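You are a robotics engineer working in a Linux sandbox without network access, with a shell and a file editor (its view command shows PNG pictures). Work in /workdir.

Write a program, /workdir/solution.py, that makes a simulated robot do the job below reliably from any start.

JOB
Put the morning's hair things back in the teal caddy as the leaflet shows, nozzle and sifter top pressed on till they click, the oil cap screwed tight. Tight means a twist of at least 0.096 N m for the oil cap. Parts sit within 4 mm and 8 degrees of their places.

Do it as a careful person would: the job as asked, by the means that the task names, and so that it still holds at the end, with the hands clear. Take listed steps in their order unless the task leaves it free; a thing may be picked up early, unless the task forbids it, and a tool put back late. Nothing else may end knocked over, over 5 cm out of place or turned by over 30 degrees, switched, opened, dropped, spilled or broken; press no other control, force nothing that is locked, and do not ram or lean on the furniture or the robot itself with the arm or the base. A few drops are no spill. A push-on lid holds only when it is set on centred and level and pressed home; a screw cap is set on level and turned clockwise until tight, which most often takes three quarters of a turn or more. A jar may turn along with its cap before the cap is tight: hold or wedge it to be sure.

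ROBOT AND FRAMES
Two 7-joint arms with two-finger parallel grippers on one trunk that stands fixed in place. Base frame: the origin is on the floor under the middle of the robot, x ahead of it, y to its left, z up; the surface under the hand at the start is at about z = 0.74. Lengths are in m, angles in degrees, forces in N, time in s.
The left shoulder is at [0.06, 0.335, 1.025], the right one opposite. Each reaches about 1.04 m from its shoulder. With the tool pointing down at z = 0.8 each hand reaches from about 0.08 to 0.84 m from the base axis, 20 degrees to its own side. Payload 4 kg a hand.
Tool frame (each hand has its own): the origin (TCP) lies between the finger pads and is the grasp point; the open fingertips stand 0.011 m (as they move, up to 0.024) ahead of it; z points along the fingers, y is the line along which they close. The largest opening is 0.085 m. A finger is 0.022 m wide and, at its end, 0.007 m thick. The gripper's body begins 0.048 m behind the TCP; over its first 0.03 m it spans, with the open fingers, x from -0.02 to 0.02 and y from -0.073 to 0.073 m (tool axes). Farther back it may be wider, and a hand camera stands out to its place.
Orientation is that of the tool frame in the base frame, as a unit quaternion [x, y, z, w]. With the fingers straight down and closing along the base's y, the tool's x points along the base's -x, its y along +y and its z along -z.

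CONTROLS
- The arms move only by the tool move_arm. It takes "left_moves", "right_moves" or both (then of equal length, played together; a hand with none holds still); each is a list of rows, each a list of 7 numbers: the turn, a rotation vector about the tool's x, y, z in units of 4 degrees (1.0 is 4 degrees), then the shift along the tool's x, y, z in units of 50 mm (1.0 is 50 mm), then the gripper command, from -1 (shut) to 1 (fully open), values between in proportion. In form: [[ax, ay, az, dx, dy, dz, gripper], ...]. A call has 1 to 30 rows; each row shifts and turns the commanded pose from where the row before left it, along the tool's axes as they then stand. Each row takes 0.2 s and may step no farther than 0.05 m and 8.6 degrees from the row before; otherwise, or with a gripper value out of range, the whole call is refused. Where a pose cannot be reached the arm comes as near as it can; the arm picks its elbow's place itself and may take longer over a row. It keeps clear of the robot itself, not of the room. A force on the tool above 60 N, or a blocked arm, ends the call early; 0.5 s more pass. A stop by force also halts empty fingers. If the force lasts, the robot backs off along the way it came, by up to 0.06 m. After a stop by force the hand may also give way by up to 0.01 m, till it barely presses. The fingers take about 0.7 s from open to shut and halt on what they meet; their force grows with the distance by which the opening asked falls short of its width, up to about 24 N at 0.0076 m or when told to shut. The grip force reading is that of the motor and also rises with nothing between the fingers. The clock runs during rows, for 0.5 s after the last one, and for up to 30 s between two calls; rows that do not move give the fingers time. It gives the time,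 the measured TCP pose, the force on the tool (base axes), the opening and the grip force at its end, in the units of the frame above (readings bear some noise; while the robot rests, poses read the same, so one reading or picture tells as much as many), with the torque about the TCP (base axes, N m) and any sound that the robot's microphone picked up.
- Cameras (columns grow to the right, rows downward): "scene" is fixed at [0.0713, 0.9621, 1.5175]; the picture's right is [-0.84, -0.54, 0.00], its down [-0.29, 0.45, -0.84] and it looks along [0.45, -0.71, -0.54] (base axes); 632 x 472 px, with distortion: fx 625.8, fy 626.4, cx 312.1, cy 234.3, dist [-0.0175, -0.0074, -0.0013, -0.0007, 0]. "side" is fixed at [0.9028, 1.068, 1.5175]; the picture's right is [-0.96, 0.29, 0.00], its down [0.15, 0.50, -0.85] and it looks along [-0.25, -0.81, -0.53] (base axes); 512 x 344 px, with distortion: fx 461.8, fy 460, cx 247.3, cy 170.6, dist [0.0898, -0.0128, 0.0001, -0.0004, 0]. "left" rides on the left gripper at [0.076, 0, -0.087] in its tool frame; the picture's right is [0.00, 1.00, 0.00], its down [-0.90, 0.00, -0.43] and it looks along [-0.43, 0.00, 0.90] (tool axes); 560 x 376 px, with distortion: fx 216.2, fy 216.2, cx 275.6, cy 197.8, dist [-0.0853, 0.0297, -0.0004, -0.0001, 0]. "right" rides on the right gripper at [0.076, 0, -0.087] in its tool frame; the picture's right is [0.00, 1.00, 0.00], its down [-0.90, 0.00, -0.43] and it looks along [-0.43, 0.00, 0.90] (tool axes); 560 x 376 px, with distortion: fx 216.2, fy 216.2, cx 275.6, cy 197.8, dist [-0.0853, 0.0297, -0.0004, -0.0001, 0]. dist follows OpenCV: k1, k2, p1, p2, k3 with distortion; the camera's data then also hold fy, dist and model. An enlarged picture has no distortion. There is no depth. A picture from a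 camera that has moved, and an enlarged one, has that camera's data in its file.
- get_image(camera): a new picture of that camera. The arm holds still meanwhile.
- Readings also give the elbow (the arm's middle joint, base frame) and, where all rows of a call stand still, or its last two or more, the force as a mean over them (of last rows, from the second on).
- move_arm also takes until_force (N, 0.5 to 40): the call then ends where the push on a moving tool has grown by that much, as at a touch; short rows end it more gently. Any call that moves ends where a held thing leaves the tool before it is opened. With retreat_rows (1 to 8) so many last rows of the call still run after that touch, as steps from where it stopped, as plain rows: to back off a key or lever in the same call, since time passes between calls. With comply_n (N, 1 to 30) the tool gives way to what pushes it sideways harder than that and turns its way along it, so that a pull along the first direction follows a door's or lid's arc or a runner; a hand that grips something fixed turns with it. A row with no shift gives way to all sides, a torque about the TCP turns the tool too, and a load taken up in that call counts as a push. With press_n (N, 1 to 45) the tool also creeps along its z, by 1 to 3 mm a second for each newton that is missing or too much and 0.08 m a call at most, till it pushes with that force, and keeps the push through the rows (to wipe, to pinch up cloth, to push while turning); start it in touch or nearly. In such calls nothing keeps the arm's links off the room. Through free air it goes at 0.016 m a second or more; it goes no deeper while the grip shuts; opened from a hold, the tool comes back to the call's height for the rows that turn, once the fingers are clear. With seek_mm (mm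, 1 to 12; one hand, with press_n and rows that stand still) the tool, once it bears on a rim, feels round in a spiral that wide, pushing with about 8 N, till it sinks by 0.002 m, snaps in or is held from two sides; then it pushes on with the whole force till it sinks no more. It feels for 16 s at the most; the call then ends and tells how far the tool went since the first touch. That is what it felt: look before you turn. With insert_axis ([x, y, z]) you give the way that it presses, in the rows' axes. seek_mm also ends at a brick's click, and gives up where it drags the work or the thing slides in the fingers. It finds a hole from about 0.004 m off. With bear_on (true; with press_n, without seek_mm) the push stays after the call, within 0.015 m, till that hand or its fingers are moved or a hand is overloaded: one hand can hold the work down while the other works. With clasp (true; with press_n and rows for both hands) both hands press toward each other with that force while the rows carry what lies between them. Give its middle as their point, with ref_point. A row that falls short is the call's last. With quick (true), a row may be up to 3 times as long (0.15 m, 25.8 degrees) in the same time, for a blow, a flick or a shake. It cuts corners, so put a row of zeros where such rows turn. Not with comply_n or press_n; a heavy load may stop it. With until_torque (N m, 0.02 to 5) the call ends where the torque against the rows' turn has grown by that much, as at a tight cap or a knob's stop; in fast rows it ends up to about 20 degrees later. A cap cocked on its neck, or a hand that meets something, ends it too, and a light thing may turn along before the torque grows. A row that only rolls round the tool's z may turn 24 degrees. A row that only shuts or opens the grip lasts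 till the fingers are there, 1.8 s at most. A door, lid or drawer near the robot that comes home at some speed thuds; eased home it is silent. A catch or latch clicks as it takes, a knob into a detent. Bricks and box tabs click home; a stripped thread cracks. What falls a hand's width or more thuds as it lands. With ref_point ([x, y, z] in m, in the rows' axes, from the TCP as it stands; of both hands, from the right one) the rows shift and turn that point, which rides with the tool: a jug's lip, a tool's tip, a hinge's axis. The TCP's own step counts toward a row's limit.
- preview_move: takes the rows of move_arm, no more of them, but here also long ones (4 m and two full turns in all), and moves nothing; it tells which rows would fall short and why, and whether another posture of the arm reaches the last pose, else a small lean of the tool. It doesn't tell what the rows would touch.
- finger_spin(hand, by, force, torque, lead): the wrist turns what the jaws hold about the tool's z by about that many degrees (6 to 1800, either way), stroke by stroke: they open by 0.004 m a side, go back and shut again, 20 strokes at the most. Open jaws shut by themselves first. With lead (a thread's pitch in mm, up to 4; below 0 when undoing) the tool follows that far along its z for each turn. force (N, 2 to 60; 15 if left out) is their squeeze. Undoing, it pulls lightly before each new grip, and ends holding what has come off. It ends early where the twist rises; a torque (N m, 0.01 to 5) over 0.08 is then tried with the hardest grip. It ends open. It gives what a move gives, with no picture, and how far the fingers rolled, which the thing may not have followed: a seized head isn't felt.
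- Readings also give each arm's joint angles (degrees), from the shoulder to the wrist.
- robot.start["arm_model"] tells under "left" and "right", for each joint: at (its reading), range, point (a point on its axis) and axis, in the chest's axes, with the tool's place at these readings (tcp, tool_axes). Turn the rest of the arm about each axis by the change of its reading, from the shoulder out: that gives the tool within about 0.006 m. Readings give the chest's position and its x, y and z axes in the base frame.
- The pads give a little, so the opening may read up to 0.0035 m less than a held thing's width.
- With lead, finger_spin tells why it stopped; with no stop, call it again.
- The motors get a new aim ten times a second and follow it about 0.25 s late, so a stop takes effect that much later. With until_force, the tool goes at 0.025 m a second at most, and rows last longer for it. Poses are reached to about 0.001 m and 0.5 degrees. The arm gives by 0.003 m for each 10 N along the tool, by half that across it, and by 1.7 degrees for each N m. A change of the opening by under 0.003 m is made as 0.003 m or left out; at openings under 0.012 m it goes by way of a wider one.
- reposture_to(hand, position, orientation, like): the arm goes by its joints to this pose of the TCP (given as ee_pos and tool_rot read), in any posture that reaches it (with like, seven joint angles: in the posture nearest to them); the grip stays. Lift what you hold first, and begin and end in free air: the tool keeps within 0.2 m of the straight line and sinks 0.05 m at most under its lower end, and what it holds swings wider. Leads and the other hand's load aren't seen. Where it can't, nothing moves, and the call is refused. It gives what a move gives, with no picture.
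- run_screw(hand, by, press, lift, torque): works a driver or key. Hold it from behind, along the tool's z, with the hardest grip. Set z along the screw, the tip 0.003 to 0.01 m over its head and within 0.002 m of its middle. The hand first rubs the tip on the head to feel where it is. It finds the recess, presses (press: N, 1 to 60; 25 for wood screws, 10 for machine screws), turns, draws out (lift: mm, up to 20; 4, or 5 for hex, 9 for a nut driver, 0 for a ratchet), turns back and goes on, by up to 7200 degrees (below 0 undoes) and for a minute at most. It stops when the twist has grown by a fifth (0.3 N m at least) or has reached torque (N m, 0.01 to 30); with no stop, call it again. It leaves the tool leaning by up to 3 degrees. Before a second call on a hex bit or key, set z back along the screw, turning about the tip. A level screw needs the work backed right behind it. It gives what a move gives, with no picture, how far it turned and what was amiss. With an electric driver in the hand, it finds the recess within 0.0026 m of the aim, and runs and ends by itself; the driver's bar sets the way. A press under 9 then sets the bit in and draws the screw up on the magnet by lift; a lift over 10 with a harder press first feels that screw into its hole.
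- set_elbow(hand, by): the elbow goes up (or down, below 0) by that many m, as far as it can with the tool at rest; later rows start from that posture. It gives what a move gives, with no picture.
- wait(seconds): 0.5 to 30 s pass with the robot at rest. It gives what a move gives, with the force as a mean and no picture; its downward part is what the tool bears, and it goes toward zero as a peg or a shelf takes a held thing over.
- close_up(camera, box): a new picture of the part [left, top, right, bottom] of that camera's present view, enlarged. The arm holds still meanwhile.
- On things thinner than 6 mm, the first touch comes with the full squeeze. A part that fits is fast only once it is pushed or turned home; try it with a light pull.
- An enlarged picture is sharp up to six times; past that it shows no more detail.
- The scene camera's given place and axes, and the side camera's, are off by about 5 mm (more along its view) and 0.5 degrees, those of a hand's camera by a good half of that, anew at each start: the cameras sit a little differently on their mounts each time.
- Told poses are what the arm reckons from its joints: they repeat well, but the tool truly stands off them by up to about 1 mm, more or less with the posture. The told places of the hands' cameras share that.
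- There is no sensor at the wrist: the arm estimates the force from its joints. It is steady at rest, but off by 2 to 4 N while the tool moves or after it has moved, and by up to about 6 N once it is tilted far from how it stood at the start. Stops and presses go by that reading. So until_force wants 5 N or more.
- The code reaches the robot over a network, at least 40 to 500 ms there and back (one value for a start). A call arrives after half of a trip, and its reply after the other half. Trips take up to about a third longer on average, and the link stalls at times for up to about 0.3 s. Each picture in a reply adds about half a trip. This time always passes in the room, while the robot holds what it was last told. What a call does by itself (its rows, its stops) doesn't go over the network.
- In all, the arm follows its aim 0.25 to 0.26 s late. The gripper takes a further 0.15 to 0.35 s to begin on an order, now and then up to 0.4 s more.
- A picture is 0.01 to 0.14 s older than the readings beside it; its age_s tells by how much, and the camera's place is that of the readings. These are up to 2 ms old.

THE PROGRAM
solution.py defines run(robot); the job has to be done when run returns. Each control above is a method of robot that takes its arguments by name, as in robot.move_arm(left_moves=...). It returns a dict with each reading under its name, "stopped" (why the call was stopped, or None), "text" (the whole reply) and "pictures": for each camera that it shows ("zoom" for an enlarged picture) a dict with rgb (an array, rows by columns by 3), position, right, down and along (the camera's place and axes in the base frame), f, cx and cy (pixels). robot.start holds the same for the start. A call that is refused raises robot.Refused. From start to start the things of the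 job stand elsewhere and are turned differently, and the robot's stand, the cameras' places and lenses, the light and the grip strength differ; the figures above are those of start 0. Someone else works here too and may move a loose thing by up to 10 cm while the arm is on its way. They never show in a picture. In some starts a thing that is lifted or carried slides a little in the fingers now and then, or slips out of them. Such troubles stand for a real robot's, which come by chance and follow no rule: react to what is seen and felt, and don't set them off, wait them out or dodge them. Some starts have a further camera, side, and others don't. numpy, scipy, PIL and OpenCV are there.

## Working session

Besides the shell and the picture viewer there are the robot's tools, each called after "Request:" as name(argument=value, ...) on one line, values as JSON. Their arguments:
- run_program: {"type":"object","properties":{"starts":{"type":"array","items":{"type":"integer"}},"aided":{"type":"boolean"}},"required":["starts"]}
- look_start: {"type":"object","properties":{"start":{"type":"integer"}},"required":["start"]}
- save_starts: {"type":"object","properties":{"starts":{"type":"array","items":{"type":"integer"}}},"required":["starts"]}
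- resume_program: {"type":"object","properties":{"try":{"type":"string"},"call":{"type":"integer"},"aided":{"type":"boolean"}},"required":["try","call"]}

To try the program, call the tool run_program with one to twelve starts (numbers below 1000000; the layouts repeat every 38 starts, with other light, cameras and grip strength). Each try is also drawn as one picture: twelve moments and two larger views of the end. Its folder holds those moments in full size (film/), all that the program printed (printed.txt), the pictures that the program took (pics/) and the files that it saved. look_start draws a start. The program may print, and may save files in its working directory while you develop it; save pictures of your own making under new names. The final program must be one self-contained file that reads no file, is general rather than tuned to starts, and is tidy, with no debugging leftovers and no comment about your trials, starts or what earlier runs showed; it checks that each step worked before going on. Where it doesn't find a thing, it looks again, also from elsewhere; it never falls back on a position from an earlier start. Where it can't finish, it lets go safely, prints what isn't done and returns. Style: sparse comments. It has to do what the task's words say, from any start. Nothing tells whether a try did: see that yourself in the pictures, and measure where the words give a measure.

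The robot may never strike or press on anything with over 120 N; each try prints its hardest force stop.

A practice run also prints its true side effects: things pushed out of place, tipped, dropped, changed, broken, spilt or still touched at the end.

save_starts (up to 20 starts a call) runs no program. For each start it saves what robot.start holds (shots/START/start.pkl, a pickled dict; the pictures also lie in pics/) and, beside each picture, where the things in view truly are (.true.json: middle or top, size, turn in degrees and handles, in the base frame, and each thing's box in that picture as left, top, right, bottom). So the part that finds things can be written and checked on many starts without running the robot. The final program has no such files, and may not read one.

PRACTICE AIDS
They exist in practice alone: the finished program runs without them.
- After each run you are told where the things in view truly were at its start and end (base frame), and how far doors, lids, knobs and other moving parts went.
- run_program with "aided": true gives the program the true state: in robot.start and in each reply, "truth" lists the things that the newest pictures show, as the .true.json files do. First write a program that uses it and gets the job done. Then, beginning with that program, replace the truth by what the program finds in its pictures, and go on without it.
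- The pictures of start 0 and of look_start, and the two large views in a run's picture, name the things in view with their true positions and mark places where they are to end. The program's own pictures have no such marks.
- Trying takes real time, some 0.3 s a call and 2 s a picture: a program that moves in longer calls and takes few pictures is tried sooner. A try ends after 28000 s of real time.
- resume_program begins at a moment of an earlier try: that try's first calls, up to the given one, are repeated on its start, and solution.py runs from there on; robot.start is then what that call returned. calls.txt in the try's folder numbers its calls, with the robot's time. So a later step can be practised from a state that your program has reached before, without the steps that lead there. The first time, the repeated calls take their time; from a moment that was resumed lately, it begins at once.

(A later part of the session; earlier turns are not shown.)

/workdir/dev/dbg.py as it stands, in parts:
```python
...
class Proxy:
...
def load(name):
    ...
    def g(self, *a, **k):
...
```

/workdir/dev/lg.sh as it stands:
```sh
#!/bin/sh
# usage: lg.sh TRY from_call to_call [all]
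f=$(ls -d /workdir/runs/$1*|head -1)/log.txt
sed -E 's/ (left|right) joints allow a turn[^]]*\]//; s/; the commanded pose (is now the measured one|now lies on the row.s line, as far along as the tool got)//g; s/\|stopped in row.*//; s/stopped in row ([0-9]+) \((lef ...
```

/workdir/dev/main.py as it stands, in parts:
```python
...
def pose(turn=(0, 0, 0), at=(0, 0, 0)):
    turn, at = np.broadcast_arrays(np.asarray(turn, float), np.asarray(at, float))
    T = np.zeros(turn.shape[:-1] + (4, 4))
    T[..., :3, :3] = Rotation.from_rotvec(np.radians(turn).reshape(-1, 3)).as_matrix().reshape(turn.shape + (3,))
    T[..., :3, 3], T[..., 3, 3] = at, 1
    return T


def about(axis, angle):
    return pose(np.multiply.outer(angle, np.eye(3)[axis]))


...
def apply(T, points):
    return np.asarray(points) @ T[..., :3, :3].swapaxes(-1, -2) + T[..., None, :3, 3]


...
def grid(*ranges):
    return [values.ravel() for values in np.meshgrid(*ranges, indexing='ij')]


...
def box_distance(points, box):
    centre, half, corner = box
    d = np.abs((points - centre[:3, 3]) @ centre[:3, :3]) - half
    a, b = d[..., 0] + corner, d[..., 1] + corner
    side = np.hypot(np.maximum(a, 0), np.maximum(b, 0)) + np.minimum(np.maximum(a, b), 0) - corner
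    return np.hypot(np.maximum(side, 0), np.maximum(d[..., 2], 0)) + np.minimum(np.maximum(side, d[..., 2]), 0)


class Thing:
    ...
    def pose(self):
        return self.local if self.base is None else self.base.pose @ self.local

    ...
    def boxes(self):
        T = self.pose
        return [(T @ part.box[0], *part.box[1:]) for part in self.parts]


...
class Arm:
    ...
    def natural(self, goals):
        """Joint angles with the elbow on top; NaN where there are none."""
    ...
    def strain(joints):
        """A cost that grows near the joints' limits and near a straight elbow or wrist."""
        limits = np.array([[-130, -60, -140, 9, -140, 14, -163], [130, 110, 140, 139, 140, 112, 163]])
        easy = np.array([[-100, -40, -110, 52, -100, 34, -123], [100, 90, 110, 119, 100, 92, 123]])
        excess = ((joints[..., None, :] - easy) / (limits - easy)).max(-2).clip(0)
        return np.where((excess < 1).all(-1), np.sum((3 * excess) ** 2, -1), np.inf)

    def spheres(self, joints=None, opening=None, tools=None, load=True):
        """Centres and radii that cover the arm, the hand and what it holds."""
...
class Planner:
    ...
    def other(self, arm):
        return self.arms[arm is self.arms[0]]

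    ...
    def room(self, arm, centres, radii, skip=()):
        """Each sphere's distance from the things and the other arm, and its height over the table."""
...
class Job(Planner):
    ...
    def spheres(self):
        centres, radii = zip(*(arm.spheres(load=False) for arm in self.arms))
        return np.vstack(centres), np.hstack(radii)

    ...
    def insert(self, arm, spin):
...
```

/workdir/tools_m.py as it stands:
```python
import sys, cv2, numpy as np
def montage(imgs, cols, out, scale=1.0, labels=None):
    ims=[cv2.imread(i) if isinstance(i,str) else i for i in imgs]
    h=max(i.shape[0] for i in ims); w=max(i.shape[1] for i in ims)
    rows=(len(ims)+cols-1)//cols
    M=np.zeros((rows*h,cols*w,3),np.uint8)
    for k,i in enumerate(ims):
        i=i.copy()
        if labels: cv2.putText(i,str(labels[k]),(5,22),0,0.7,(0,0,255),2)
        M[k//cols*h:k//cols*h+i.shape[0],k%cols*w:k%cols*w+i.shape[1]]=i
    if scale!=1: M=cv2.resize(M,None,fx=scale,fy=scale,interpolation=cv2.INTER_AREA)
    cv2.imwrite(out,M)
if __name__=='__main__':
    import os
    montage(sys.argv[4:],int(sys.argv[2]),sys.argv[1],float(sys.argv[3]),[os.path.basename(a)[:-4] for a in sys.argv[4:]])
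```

```bash
cd /workdir && sh dev/lg.sh 017_start5 117 177 all | grep -E "= measure_held|left=|raised|= choose_seat" | cut -c1-170 | sed -E 's/q=\[.*\]//; s/insert_axis=\[[^]]*\]//' | head -60; sh dev/lg.sh 017_start5 90 103 all | grep -E "= measure_held|left=|= check" | cut -c1-170 | sed -E 's/q=\[[^]]*\]//; s/insert_axis=\[[^]]*\]//'; python tools_m.py /tmp/m.png 1 0.9 runs/017_start5/ov/05[15]_*cap.jpg runs/017_start5/ov/058*.jpg runs/017_start5/ov/059*.jpg
```

```text
c119 = measure_held None [oil cap at [646.8 -78.5 924.9] err [-0.2 -0.5 -0.1] yaw_err 0.0 tilt 0.7/0]
c120 > left=1 -> [648.5 -78. 938.3] o=29.2 F=[-0.5 -0.4 -0.4] Tz=0.01  
c123 = measure_held None [oil cap at [649.2 -78.6 914.3] err [-0.8 -0.6 -0.7] yaw_err 0.0 tilt 0.9/1]
c124 > left=1 -> [649.4 -78.3 934.3] o=29.2 F=[0.1 0. -0.2] Tz=-0.05  
c125 > left=7 until_force=7 -> [650.2 -78.2 910.2] o=29.2 F=[-0.3 -0.8 -0.5] Tz=-0.02  STOP r7 touch
c126 > left=10 press_n=10  seek_mm=3 -> [649.3 -78.9 910. ] o=29.2 F=[0.3 -0.6 6.4] Tz=0.01  |the left tool went si
c127 > left=3 until_force=10 -> [647.9 -78.5 906.4] o=29.2 F=[0. 0.5 -2.1] Tz=0.02  STOP r3 touch
c128 > left=3 -> [647.3 -79.1 952.2] o=29.2 F=[0.7 -0.1 -2.5] Tz=-0.09  
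c128 raised Trouble the oil cap did not go in
c128 = choose_seat 345
c129 > left=1 -> [650. -78.5 951.7] o=29.2 F=[0.3 -0.2 -2.1] Tz=-0.12  
c132 = measure_held None [oil cap at [650.5 -79. 928.4] err [-0.5 0. -0.6] yaw_err 0.0 tilt 0.4/1]
c133 > left=1 -> [649. -77.8 940. ] o=29.2 F=[0.1 0.5 -1.1] Tz=-0.18  
c134 > left=1 -> [649.2 -78. 938.1] o=29.2 F=[-0.5 1.2 -2. ] Tz=-0.06  
c137 = measure_held None [oil cap at [650.3 -78.5 914.4] err [-0.7 -0.5 -0.6] yaw_err 0.0 tilt 0.3/1]
c138 > left=1 -> [650.5 -77.3 933.7] o=29.2 F=[0.2 -0.2 -1.3] Tz=-0.13  
c139 > left=1 -> [650.4 -77.4 933.9] o=29.2 F=[0.6 -0.3 -1.5] Tz=-0.14  
c140 > left=1 -> [650.1 -78.7 933.1] o=29.2 F=[0.2 -0.6 -1.9] Tz=-0.07  
c141 > left=7 until_force=7 -> [650.6 -78.6 923.7] o=29.2 F=[-0.2 0.1 -0.9] Tz=-0.09  STOP r4 touch
c142 > left=10 press_n=10  seek_mm=3 -> [649.8 -78.9 922.4] o=28.8 F=[1. 2.3 5.9] Tz=-0.12  |the left tool went si
c143 > left=5 until_force=10 -> [648.9 -78.9 922.6] o=28.8 F=[-1.1 2.2 0.3] Tz=0.00  STOP r3 touch
c144 > left=2 -> [648. -81.7 949. ] o=28.8 F=[-0.2 1. -2.5] Tz=-0.13  
c144 raised Trouble the oil cap did not go in
c144 = choose_seat 330
c145 > left=4 -> [650.9 -79. 952.6] o=28.8 F=[0.1 -0.6 0.1] Tz=-0.11  
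c146 > left=1 -> [650.2 -78.8 948. ] o=28.8 F=[-0.5 -0.3 -2. ] Tz=-0.10  
c149 = measure_held None [oil cap at [651.2 -79.8 924.2] err [-0.8 -0.8 -0.8] yaw_err 0.0 tilt 2.5/2]
c150 > left=1 -> [652.5 -78.7 936.6] o=28.8 F=[1. -1. -2.] Tz=-0.11  
c153 = measure_held None [oil cap at [652.3 -78.4 912. ] err [-0.7 -0.4 -1. ] yaw_err 0.0 tilt 0.2/1]
c154 > left=1 -> [653. -77.2 931. ] o=28.8 F=[-0.1 -1. -1.9] Tz=-0.15  
c155 > left=1 -> [653. -77.5 932.6] o=28.8 F=[-0.1 -1. -2.5] Tz=-0.07  
c156 > left=1 -> [653. -77.4 932.5] o=28.8 F=[0.1 -1.1 -2.6] Tz=-0.07  
c157 > left=7 until_force=7 -> [653.1 -76.6 923.6] o=28.8 F=[0.9 -0.8 -0.9] Tz=-0.13  STOP r4 touch
c158 > left=10 press_n=10  seek_mm=3 -> [655. -75.8 923.6] o=28.8 F=[-1.5 1.5 7.7] Tz=-0.03  |the left tool went since
c159 > left=6 until_force=10 -> [655.1 -76. 923.8] o=28.8 F=[0. -0.2 -0.7] Tz=-0.03  STOP r4 touch
c160 > left=2 -> [655.5 -76.3 947.4] o=28.8 F=[0.2 0.7 -1.9] Tz=-0.25  
c160 raised Trouble the oil cap did not go in
c160 = choose_seat 330
c161 > left=1 -> [653.3 -77.9 948.4] o=28.8 F=[0.4 0.7 -1.5] Tz=-0.20  
c164 = measure_held None [oil cap at [653.7 -78.2 925.2] err [-0.3 -0.2 -0.8] yaw_err 0.0 tilt 0.2/0]
c165 > left=1 -> [653.2 -77. 940.1] o=28.8 F=[-0.3 -0.5 -1.3] Tz=-0.10  
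c166 > left=1 -> [653.6 -75.7 936.4] o=28.8 F=[0.1 -0.6 -2.2] Tz=-0.05  
c169 = measure_held None [oil cap at [653.3 -76.4 913.1] err [-0.7 -0.4 -0.9] yaw_err 0.0 tilt 0.5/1]
c170 > left=1 -> [654.5 -75.4 933.2] o=28.8 F=[0.5 0. -2.5] Tz=-0.08  
c171 > left=7 until_force=7 -> [654.8 -75.4 923.5] o=28.8 F=[0.7 0.6 -0.9] Tz=-0.08  STOP r4 touch
c172 > left=10 press_n=10  seek_mm=3 -> [657.3 -76. 923.5] o=28.8 F=[0.7 1.8 6.2] Tz=-0.21  |the left tool went since 
c173 > left=6 until_force=10 -> [656.9 -76.9 923.4] o=28.8 F=[0.2 -0.2 -0.7] Tz=-0.17  STOP r3 touch
c174 > left=2 -> [656.8 -77.5 949.1] o=28.8 F=[0.2 -0.3 -1.5] Tz=-0.15  
c174 raised Trouble the oil cap did not go in
c174 = choose_seat None
c177 = measure_held None [oil cap at [656.7 -77.8 925.1] err [-0.3 -0.8 -0.9] yaw_err 0.0 tilt 0.2/1]
c90 > left=1 -> [646.3 -78.1 919.2] o=12.2 F=[0.5 -0.2 -0.8] Tz=-0.12  
c93 = measure_held None [nozzle at [648.7 -79.5 896.6] err [-0.3 -0.5 -0.4] yaw_err 0.0 tilt 1.1/1]
c94 > left=1 -> [648.3 -77.6 907. ] o=12.2 F=[0. 0.7 -0.1] Tz=-0.16  
c97 = measure_held None [nozzle at [650.2 -78.6 884.4] err [0.2 -0.6 -0.6] yaw_err 0.0 tilt 0.3/1]
c98 > left=1 -> [647.7 -78. 903. ] o=12.2 F=[0.1 0.6 0.7] Tz=-0.12  
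c99 > left=3 until_force=7 -> [647.9 -78.2 897.8] o=12.2 F=[-0.9 0.7 1.5] Tz=-0.02  STOP r3 touch
c100 > left=10 press_n=26  seek_mm=3 -> [647.5 -78.4 892. ] o=12.2 F=[-0.2 0.1 -0.4] Tz=-0.04  STOP r10 it sank 
c101 > left=1 -> [647.8 -78.9 890.8] o=28.8 F=[-0.2 -0.2 -1.2] Tz=-0.13  
c102 > left=3 -> [643. -76.9 932.8] o=28.8 F=[0.8 0. -0.5] Tz=-0.16  
c103 = check_seated 1.47 [nozzle at [648.4 -78.6 869.4] err [-0.6 0.4 0.4] yaw_err 0.0 tilt 0.0/0]
```

View /tmp/m.png

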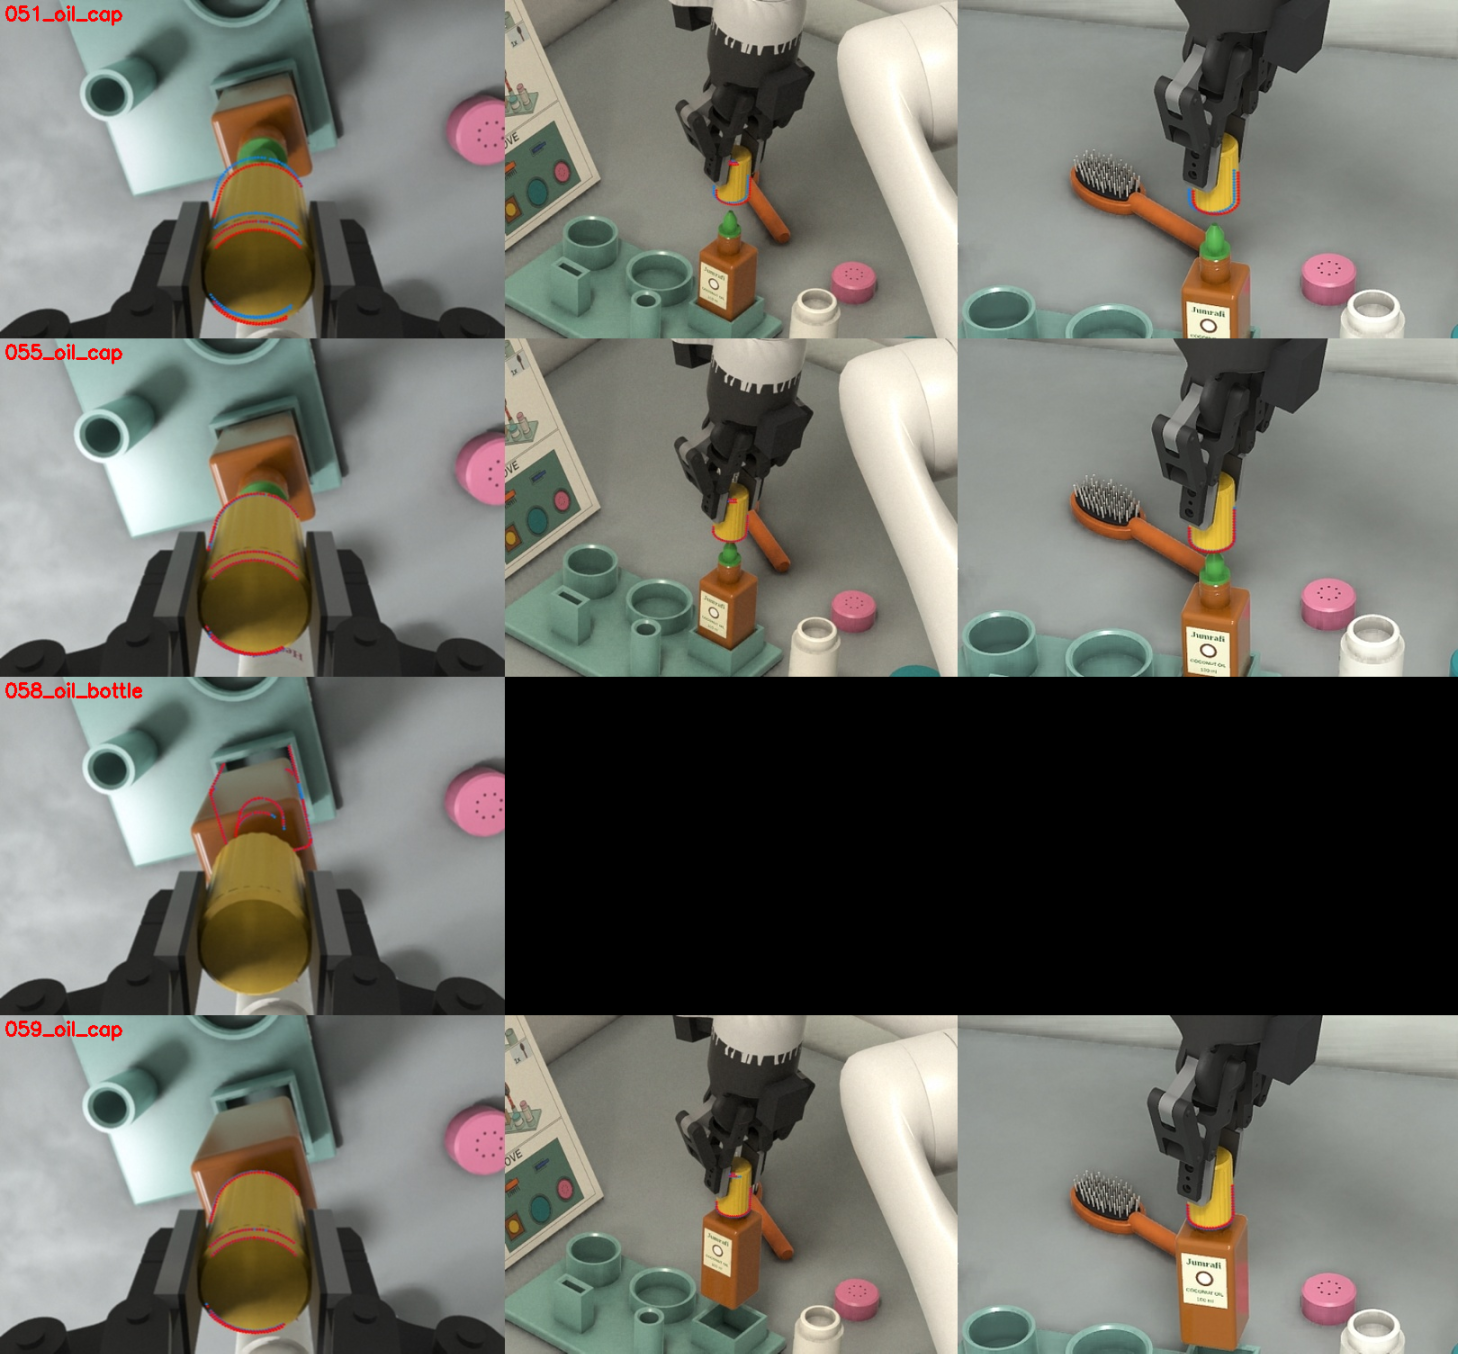

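```bash
cd /workdir && sh dev/lg.sh 017_start5 76 126 all | grep -E "= measure_seat|= check_s|= true_up|= find_front" | cut -c1-230;  grep -E " c12[5-7] +>" runs/017_start5/log.txt | cut -c150-480; echo; sh dev/lg.sh 017_start11 120 165 | sed -E 's/ q=\[[^]]*\]//; s/insert_axis=\[[^]]*\]//' | cut -c1-150 | grep -vE "fit|= (ch|meas)" | head -40
```

```text
c77 = find_front None [oil bottle at [648.9 -79.6 807.9] err [-0.1 -1.6 -0.1] yaw_err 0.9 tilt 0.2/0]
c77 = true_up None [oil bottle at [648.5 -79.1 808. ] err [-0.5 -1.1 -0. ] yaw_err 0.0 tilt 0.0/0]
c91 = measure_seat None [caddy at [732. -53.3 775.3] err [0. -0.3 1.3] yaw_err 0.0 tilt 0.0/0] [oil bottle at [649.1 -78.9 807.8] err [0.1 -0.9 -0.2] yaw_err 0.7 tilt 0.8/0 age 0]
c95 = measure_seat None [caddy at [731.8 -53.5 775.4] err [-0.2 -0.5 1.4] yaw_err 0.0 tilt 0.0/0] [oil bottle at [648.4 -79.2 807.9] err [-0.6 -1.2 -0.1] yaw_err 0.8 tilt 0.7/0 age 0]
c103 = check_seated 1.47 [nozzle at [648.4 -78.6 869.4] err [-0.6 0.4 0.4] yaw_err 0.0 tilt 0.0/0]
c117 = measure_seat None [caddy at [732.2 -53.3 775.3] err [0.2 -0.3 1.3] yaw_err 0.1 tilt 0.1/0] [oil bottle at [649. -78.9 807.8] err [0. 0.1 -0.2] yaw_err 0.1 tilt 0.2/0 age 0]
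c121 = measure_seat None [caddy at [732. -53.3 775.3] err [0. -0.3 1.3] yaw_err 0.1 tilt 0.1/0] [oil bottle at [649. -79.2 807.9] err [-0. -0.2 -0.1] yaw_err 0.6 tilt 0.6/0 age 0]
STOP stopped in row 7 (left hand): the force on the tool changed by as much as was asked; the commanded pose now lies on the row's line, as far along as the tool got left joints allow a turn about the tool's z of: [200.0, -160.0]|stopped in row 7 (left hand): the force on the tool changed by as much as was asked; the commanded po
=0.01 q=[ 34  60  -8  34  10  79 -22]  left joints allow a turn about the tool's z of: [210.0, -160.0]|the left tool went since the first touch: [-0.0009, -0.0004, -0.0003]
STOP stopped in row 3 (left hand): the force on the tool changed by as much as was asked; the commanded pose now lies on the row's line, as far along as the tool got left joints allow a turn about the tool's z of: [200.0, -160.0]|stopped in row 3 (left hand): the force on the tool changed by as much as was asked; the commanded po

c120 choose_pick oil cap [575.5 303.5 739.5] 037_choose_pick
c121 > left=2 -> [575.6 303.7 831.6] o=70.4 F=[-0.2 1.1 0.4] 
c123 > left=1 -> [575.6 303.7 825.5] o=45.1 F=[-0.5 1.2 0.3] 
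c124 > left=1 -> [576.2 303.6 821.4] o=45.1 F=[-0.4 1.1 1.7] 
c125 > left=4 until_force=8 -> [575.9 303.3 784. ] o=45.1 F=[-0.2 0.6 0.8] 
c126 > left=1 -> [576. 303.4 784.4] o=29.4 F=[-0.1 0.6 1. ] 
c127 > left=3 -> [574.5 303.6 807.8] o=29.4 F=[0.2 0.9 0.1] 
c127 insert left 90 
c128 > left=11 -> [670.6 329.9 947.4] o=29.4 F=[0.8 0.1 -0.7] 
c132 > left=1 -> [670.2 330.9 936. ] o=29.4 F=[0.2 0.2 0.6] 
c136 > left=1 -> [670.6 330.5 931.2] o=29.4 F=[-0.1 0.5 -0.1] 
c137 > left=7 until_force=7 -> [670.2 330.1 894.7] o=29.4 F=[-0.5 0. 2.1] STOP r7 touch
c138 > left=1 -> [670.1 330.1 894.7] o=45.4 F=[-0.3 -0.1 1.3] 
c139 > left=3 -> [669. 331.2 943.2] o=45.4 F=[-0.2 0.8 -0.1] 
c140 screw oil cap 
c140 choose_arc oil cap 045_choose_arc
c141 > left=2 -> [670.9 330.6 941.5] o=60.5 F=[-0.2 1.2 0.4] 
c144 > left=5 until_force=8 -> [670.7 329.6 894.4] o=45.4 F=[-0.1 1.6 0. ] 
c145 > left=1 -> [670.7 329.5 894.2] o=45.4 F=[0. 1.6 0. ] 
c146 > left=1 -> [670.7 329.6 894.2] o=28.8 F=[0. 2. 0.2] 
c147 > left=1 -> [670.6 329.6 894.2] o=28.8 F=[-0.3 2.1 2.6] 
c148 > left=23 until_torque=0.2 -> [670.3 329.1 892.9] o=28.8 F=[-2.5 0. 6.1] 
c149 > left=1 -> [670.2 329.1 892.8] o=44.8 F=[0. 0.9 1.2] 
c150 > left=23 -> [670.7 329.9 890.7] o=44.8 F=[0.6 -0.6 0.6] 
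c151 > left=1 -> [670.5 329.9 890.9] o=28.8 F=[0. 0.2 0.7] 
c152 > left=23 until_torque=0.2 -> [670.1 330. 889.5] o=28.8 F=[-1.3 0.5 4. ] 
c153 > left=1 -> [670. 330.2 888.3] o=45.1 F=[-0.5 1.2 0. ] 
c154 > left=23 -> [670.4 329.5 889.6] o=45.1 F=[0. 0.3 0.6] 
c155 > left=1 -> [670.2 329.7 889.5] o=28.8 F=[-0.4 0.7 0.4] 
c156 > left=23 until_torque=0.2 -> [670.1 329.8 889.1] o=28.8 F=[0.3 -0.3 0.7] STOP r9 the torque grew by the amount asked
c157 > left=1 -> [669.9 329. 889.3] o=28.8 F=[-0.5 -0.1 0. ] 
c158 > left=1 -> [670.2 329.5 889.6] o=28.8 F=[-1.4 0.1 -0.1] 
c159 > left=1 -> [670.3 330. 889.5] o=28.8 F=[-0.2 -0.1 0.5] 
c160 > left=1 -> [670.3 329.9 889.6] o=44.8 F=[0.9 0.3 0.3] 
c161 > left=10 -> [670.6 329.5 890. ] o=45.1 F=[1.2 0.6 0.7] 
c162 > left=1 -> [670.5 329.6 890. ] o=29.4 F=[1.1 0.6 0.6] 
c163 > left=23 until_torque=0.2 -> [670.2 330.3 888.5] o=29.4 F=[-0.2 0.6 3.2] 
c164 > left=1 -> [670.6 329.9 887.5] o=45.4 F=[-0.3 1.4 0.9] 
c165 > left=23 -> [670.9 329.2 887.2] o=45.4 F=[-0.1 2.2 -0.1] 
```

```bash
cd /workdir && sh dev/lg.sh 017_start11 156 186 all | grep -E "> left|raised|= check_s" | sed -E 's/ q=\[[^]]*\]//; s/F=\[[^]]*\]//' | cut -c1-130 | head -34; grep -n "put comb" runs/017_start11/log.txt | cut -c1-40; sh dev/lg.sh 017_start11 318 345 | cut -c1-170 | grep -v "fit " | head -32
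```

```text
c156 > left=23 until_torque=0.2 -> [670.1 329.8 889.1] o=28.8  Tz=-0.06 STOP r9 the torque grew by the amount asked
c157 > left=1 -> [669.9 329. 889.3] o=28.8  Tz=-0.05 
c158 > left=1 -> [670.2 329.5 889.6] o=28.8  Tz=-0.01 
c159 > left=1 -> [670.3 330. 889.5] o=28.8  Tz=-0.11 
c160 > left=1 -> [670.3 329.9 889.6] o=44.8  Tz=-0.07 
c161 > left=10 -> [670.6 329.5 890. ] o=45.1  Tz=-0.03 
c162 > left=1 -> [670.5 329.6 890. ] o=29.4  Tz=-0.01 
c163 > left=23 until_torque=0.2 -> [670.2 330.3 888.5] o=29.4  Tz=0.02 
c164 > left=1 -> [670.6 329.9 887.5] o=45.4  Tz=0.00 
c165 > left=23 -> [670.9 329.2 887.2] o=45.4  Tz=-0.15 
c166 > left=1 -> [670.9 329.7 887.5] o=45.4  Tz=-0.12 
c167 > left=1 -> [670.8 329.6 887.6] o=29.4  Tz=-0.14 
c168 > left=23 until_torque=0.2 -> [669.5 329.6 887.2] o=29.4  Tz=-0.09 STOP r13 the torque grew by the amount asked
c169 > left=1 -> [669.5 329.4 887.4] o=29.4  Tz=0.13 
c170 > left=1 -> [670.3 329. 887.3] o=29.4  Tz=0.15 
c171 > left=1 -> [670.6 329.3 887.6] o=29.4  Tz=0.23 
c172 > left=1 -> [671.1 329.4 887.9] o=45.4  Tz=-0.09 
c173 > left=2 -> [670.4 329.3 937.2] o=45.4  Tz=-0.30 
c174 = check_seated -5.02 [oil cap at [670.4 329.8 866.9] err [0.4 0.8 -0.1] yaw_err 0.0 tilt 0.4/0]
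c177 > left=11 -> [395.3 -20.1 911.7] o=85.1  Tz=-0.17 
c181 > left=9 -> [400.7 159.8 888.2] o=85.1  Tz=-0.06 
c185 > left=24 -> [360. 109.2 888.8] o=85.1  Tz=0.10 
941: 502.5 c320    put comb 
c318 > left=1 -> [739.3 290.9 889.3] o=62.1 F=[-0.5 0.4 1.2] q=[5 53 4 53 -3 66 0] 
c319 > left=4 -> [727.9 291.2 967.3] o=62.1 F=[-0.3 1.4 0. ] q=[5 48 4 48 -3 76 -1] 
c320 = check_seated 0.34 [hairbrush at [736.2 291.1 838.7] err [-0.8 1.1 -0.3] yaw_err -0.2 tilt 0.0/0]
c320 = put None [hairbrush at [736.2 291.1 838.7] err [-0.8 1.1 -0.3] yaw_err -0.2 tilt 0.0/0]
c320 put comb 
c320 choose_pick comb [552.3 480.4 759. ] 107_choose_pick
c320 = choose_pick (44.50,left,Grips,[-0. -14.8 62. ])
c321 > left=8 -> [549. 480. 869.7] o=85.1 F=[-0.8 0.6 0.5] q=[-14 37 5 88 -4 55 11] 
c324 = measure None [comb at [637.6 484.6 761.4] err [-0.4 0.6 2.4] yaw_err -0.6 tilt 86.9/90]
c324 choose_pick comb [549.9 479.3 756.6] 110_choose_pick
c324 = choose_pick (44.00,left,Grips,[-0. -14.8 62. ])
c325 > left=2 -> [606.7 488.8 840.4] o=70.4 F=[0.5 0.5 -0.9] q=[-14 44 5 80 -5 53 11] 
c326 = measure None [comb at [637.5 485. 759. ] err [-0.5 1. 0. ] yaw_err -0.4 tilt 88.6/90]
c327 > left=1 -> [608.6 488.1 830.7] o=38.4 F=[0. 0.7 0.7] q=[-13 46 6 79 -4 54 9] 
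c328 > left=1 -> [609.1 488.2 826.4] o=38.4 F=[0.3 0.8 0. ] q=[-12 46 6 78 -4 54 9] 
c329 > left=6 until_force=8 -> [610.9 489.4 773.7] o=38.4 F=[0. 0.9 0.6] q=[-13 51 5 80 -4 48 10] 
c330 > left=1 -> [610.2 489.5 774. ] o=22.1 F=[-0.5 2.2 1.2] q=[-13 51 5 80 -4 48 10] 
c331 > left=3 -> [610.6 489.2 798.5] o=22.1 F=[0.1 1.2 1. ] q=[-13 49 6 79 -4 51 10] 
c331 choose_handover left comb 112_choose_handover
c331 = choose_handover None
c331 set_down left 
c334 choose_stand left comb [0. -87.5 743. ] 114_choose_stand
c334 raised Trouble there is no room to set the comb down
c334 choose_handover left comb 115_choose_handover
c334 = choose_handover None
c334 set_down left 
c337 choose_stand left comb [0. -87.5 743. ] 117_choose_stand
c337 raised Trouble there is no room to set the comb down
c337 choose_handover left comb 118_choose_handover
c337 = choose_handover None
c337 set_down left 
c340 choose_stand left comb [0. -87.5 743. ] 120_choose_stand
```

```bash
cd /workdir && cat > /tmp/h.py <<'EOF'
import sys; sys.path.insert(0,'/workdir/dev')
from dbg import *
job,(arm,thing,rest)=load('runs/017_start11/snap/114_choose_stand.pkl')
print(rest, inv(thing.local))
x, y = grid(np.arange(400, 640, 30), np.arange(-300, 360, 30))
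spots = pose(at=np.c_[x, y, np.zeros(len(x))])
for spin in (0,90):
    poses = spots @ about(Z, spin) @ rest
    skin = apply(poses, thing.skin)
    free = job.room(arm, skin, 0, [job.other(arm)])[0].min(1) > 30
    print(free.sum()); free &= box_distance(skin, job.board.boxes()[0]).min(1) > 20
    poses = poses[free & (skin[..., X].min(1) > 335)][:20]; print(len(poses))
    tools = poses @ inv(thing.local)
    j=arm.natural(tools); print(arm.strain(j)); g,h=job.room(arm,*arm.spheres(j,38,tools,False),[thing,job.other(arm)]); print(g.min(1),h.min(1))
EOF
python /tmp/h.py; sh dev/lg.sh 017_start19 0 500 | grep -E "put |raised" | uniq -f1 | cut -c1-100 | grep -v "= put"
```

```text
[[  1.    0.    0.    0. ]
 [  0.    0.    1.  -87.5]
 [  0.   -1.    0.  743. ]
 [  0.    0.    0.    1. ]] [[  0.    1.   -0.    0.5]
 [ -0.    0.    1.  -15.9]
 [  1.   -0.    0.   61.5]
 [  0.    0.    0.    1. ]]
154
20
[inf 9.  5.2 4.  3.6 3.2 2.8 2.4 2.  1.6 1.2 0.9 0.6 0.5 0.6 1.1 1.8 2.7 3.7 4.8]
[  nan 110.4 140.4 170.4 200.4 230.4 260.4 276.3 260.7 245.  225.2 207.7 193.1 182.1 175.2 173.  173.2 173.8 171.6 169.9] [nan -4. -4. -4. -4. -4. -4. -4. -4. -4. -4. -4. -4. -4. -4. -4. -4. -4. -4. -4.]
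141
20
[inf 4.9 1.2 0.2 0.2 0.4 0.6 0.8 1.2 1.6 2.1 2.7 3.5 4.4 5.5 6.8 8.4 inf inf inf]
[  nan 133.7 163.7 193.7 223.7 253.7 249.3 227.9 207.5 189.4 173.7 161.4 153.7 142.3 132.1 126.9 126.9 127.5 123.7 125.1] [nan -4. -4. -4. -4. -4. -4. -4. -4. -4. -4. -4. -4. -4. -4. -4. -4. -4. -4. -4.]
c41 put oil bottle 
c77 put nozzle 
c102 put oil cap 
c185 put powder shaker 
c232 put sifter top 
c263 put hair band jar 
c276 raised Trouble the hair band jar slipped out of the fingers
c309 raised Trouble there is no clear way for the right hand
c326 put hairbrush 
c333 raised Trouble the hairbrush is not where it was thought to be
c374 raised Trouble the hairbrush slipped out of the fingers
c404 raised Trouble the fingers did not close on the hairbrush
```

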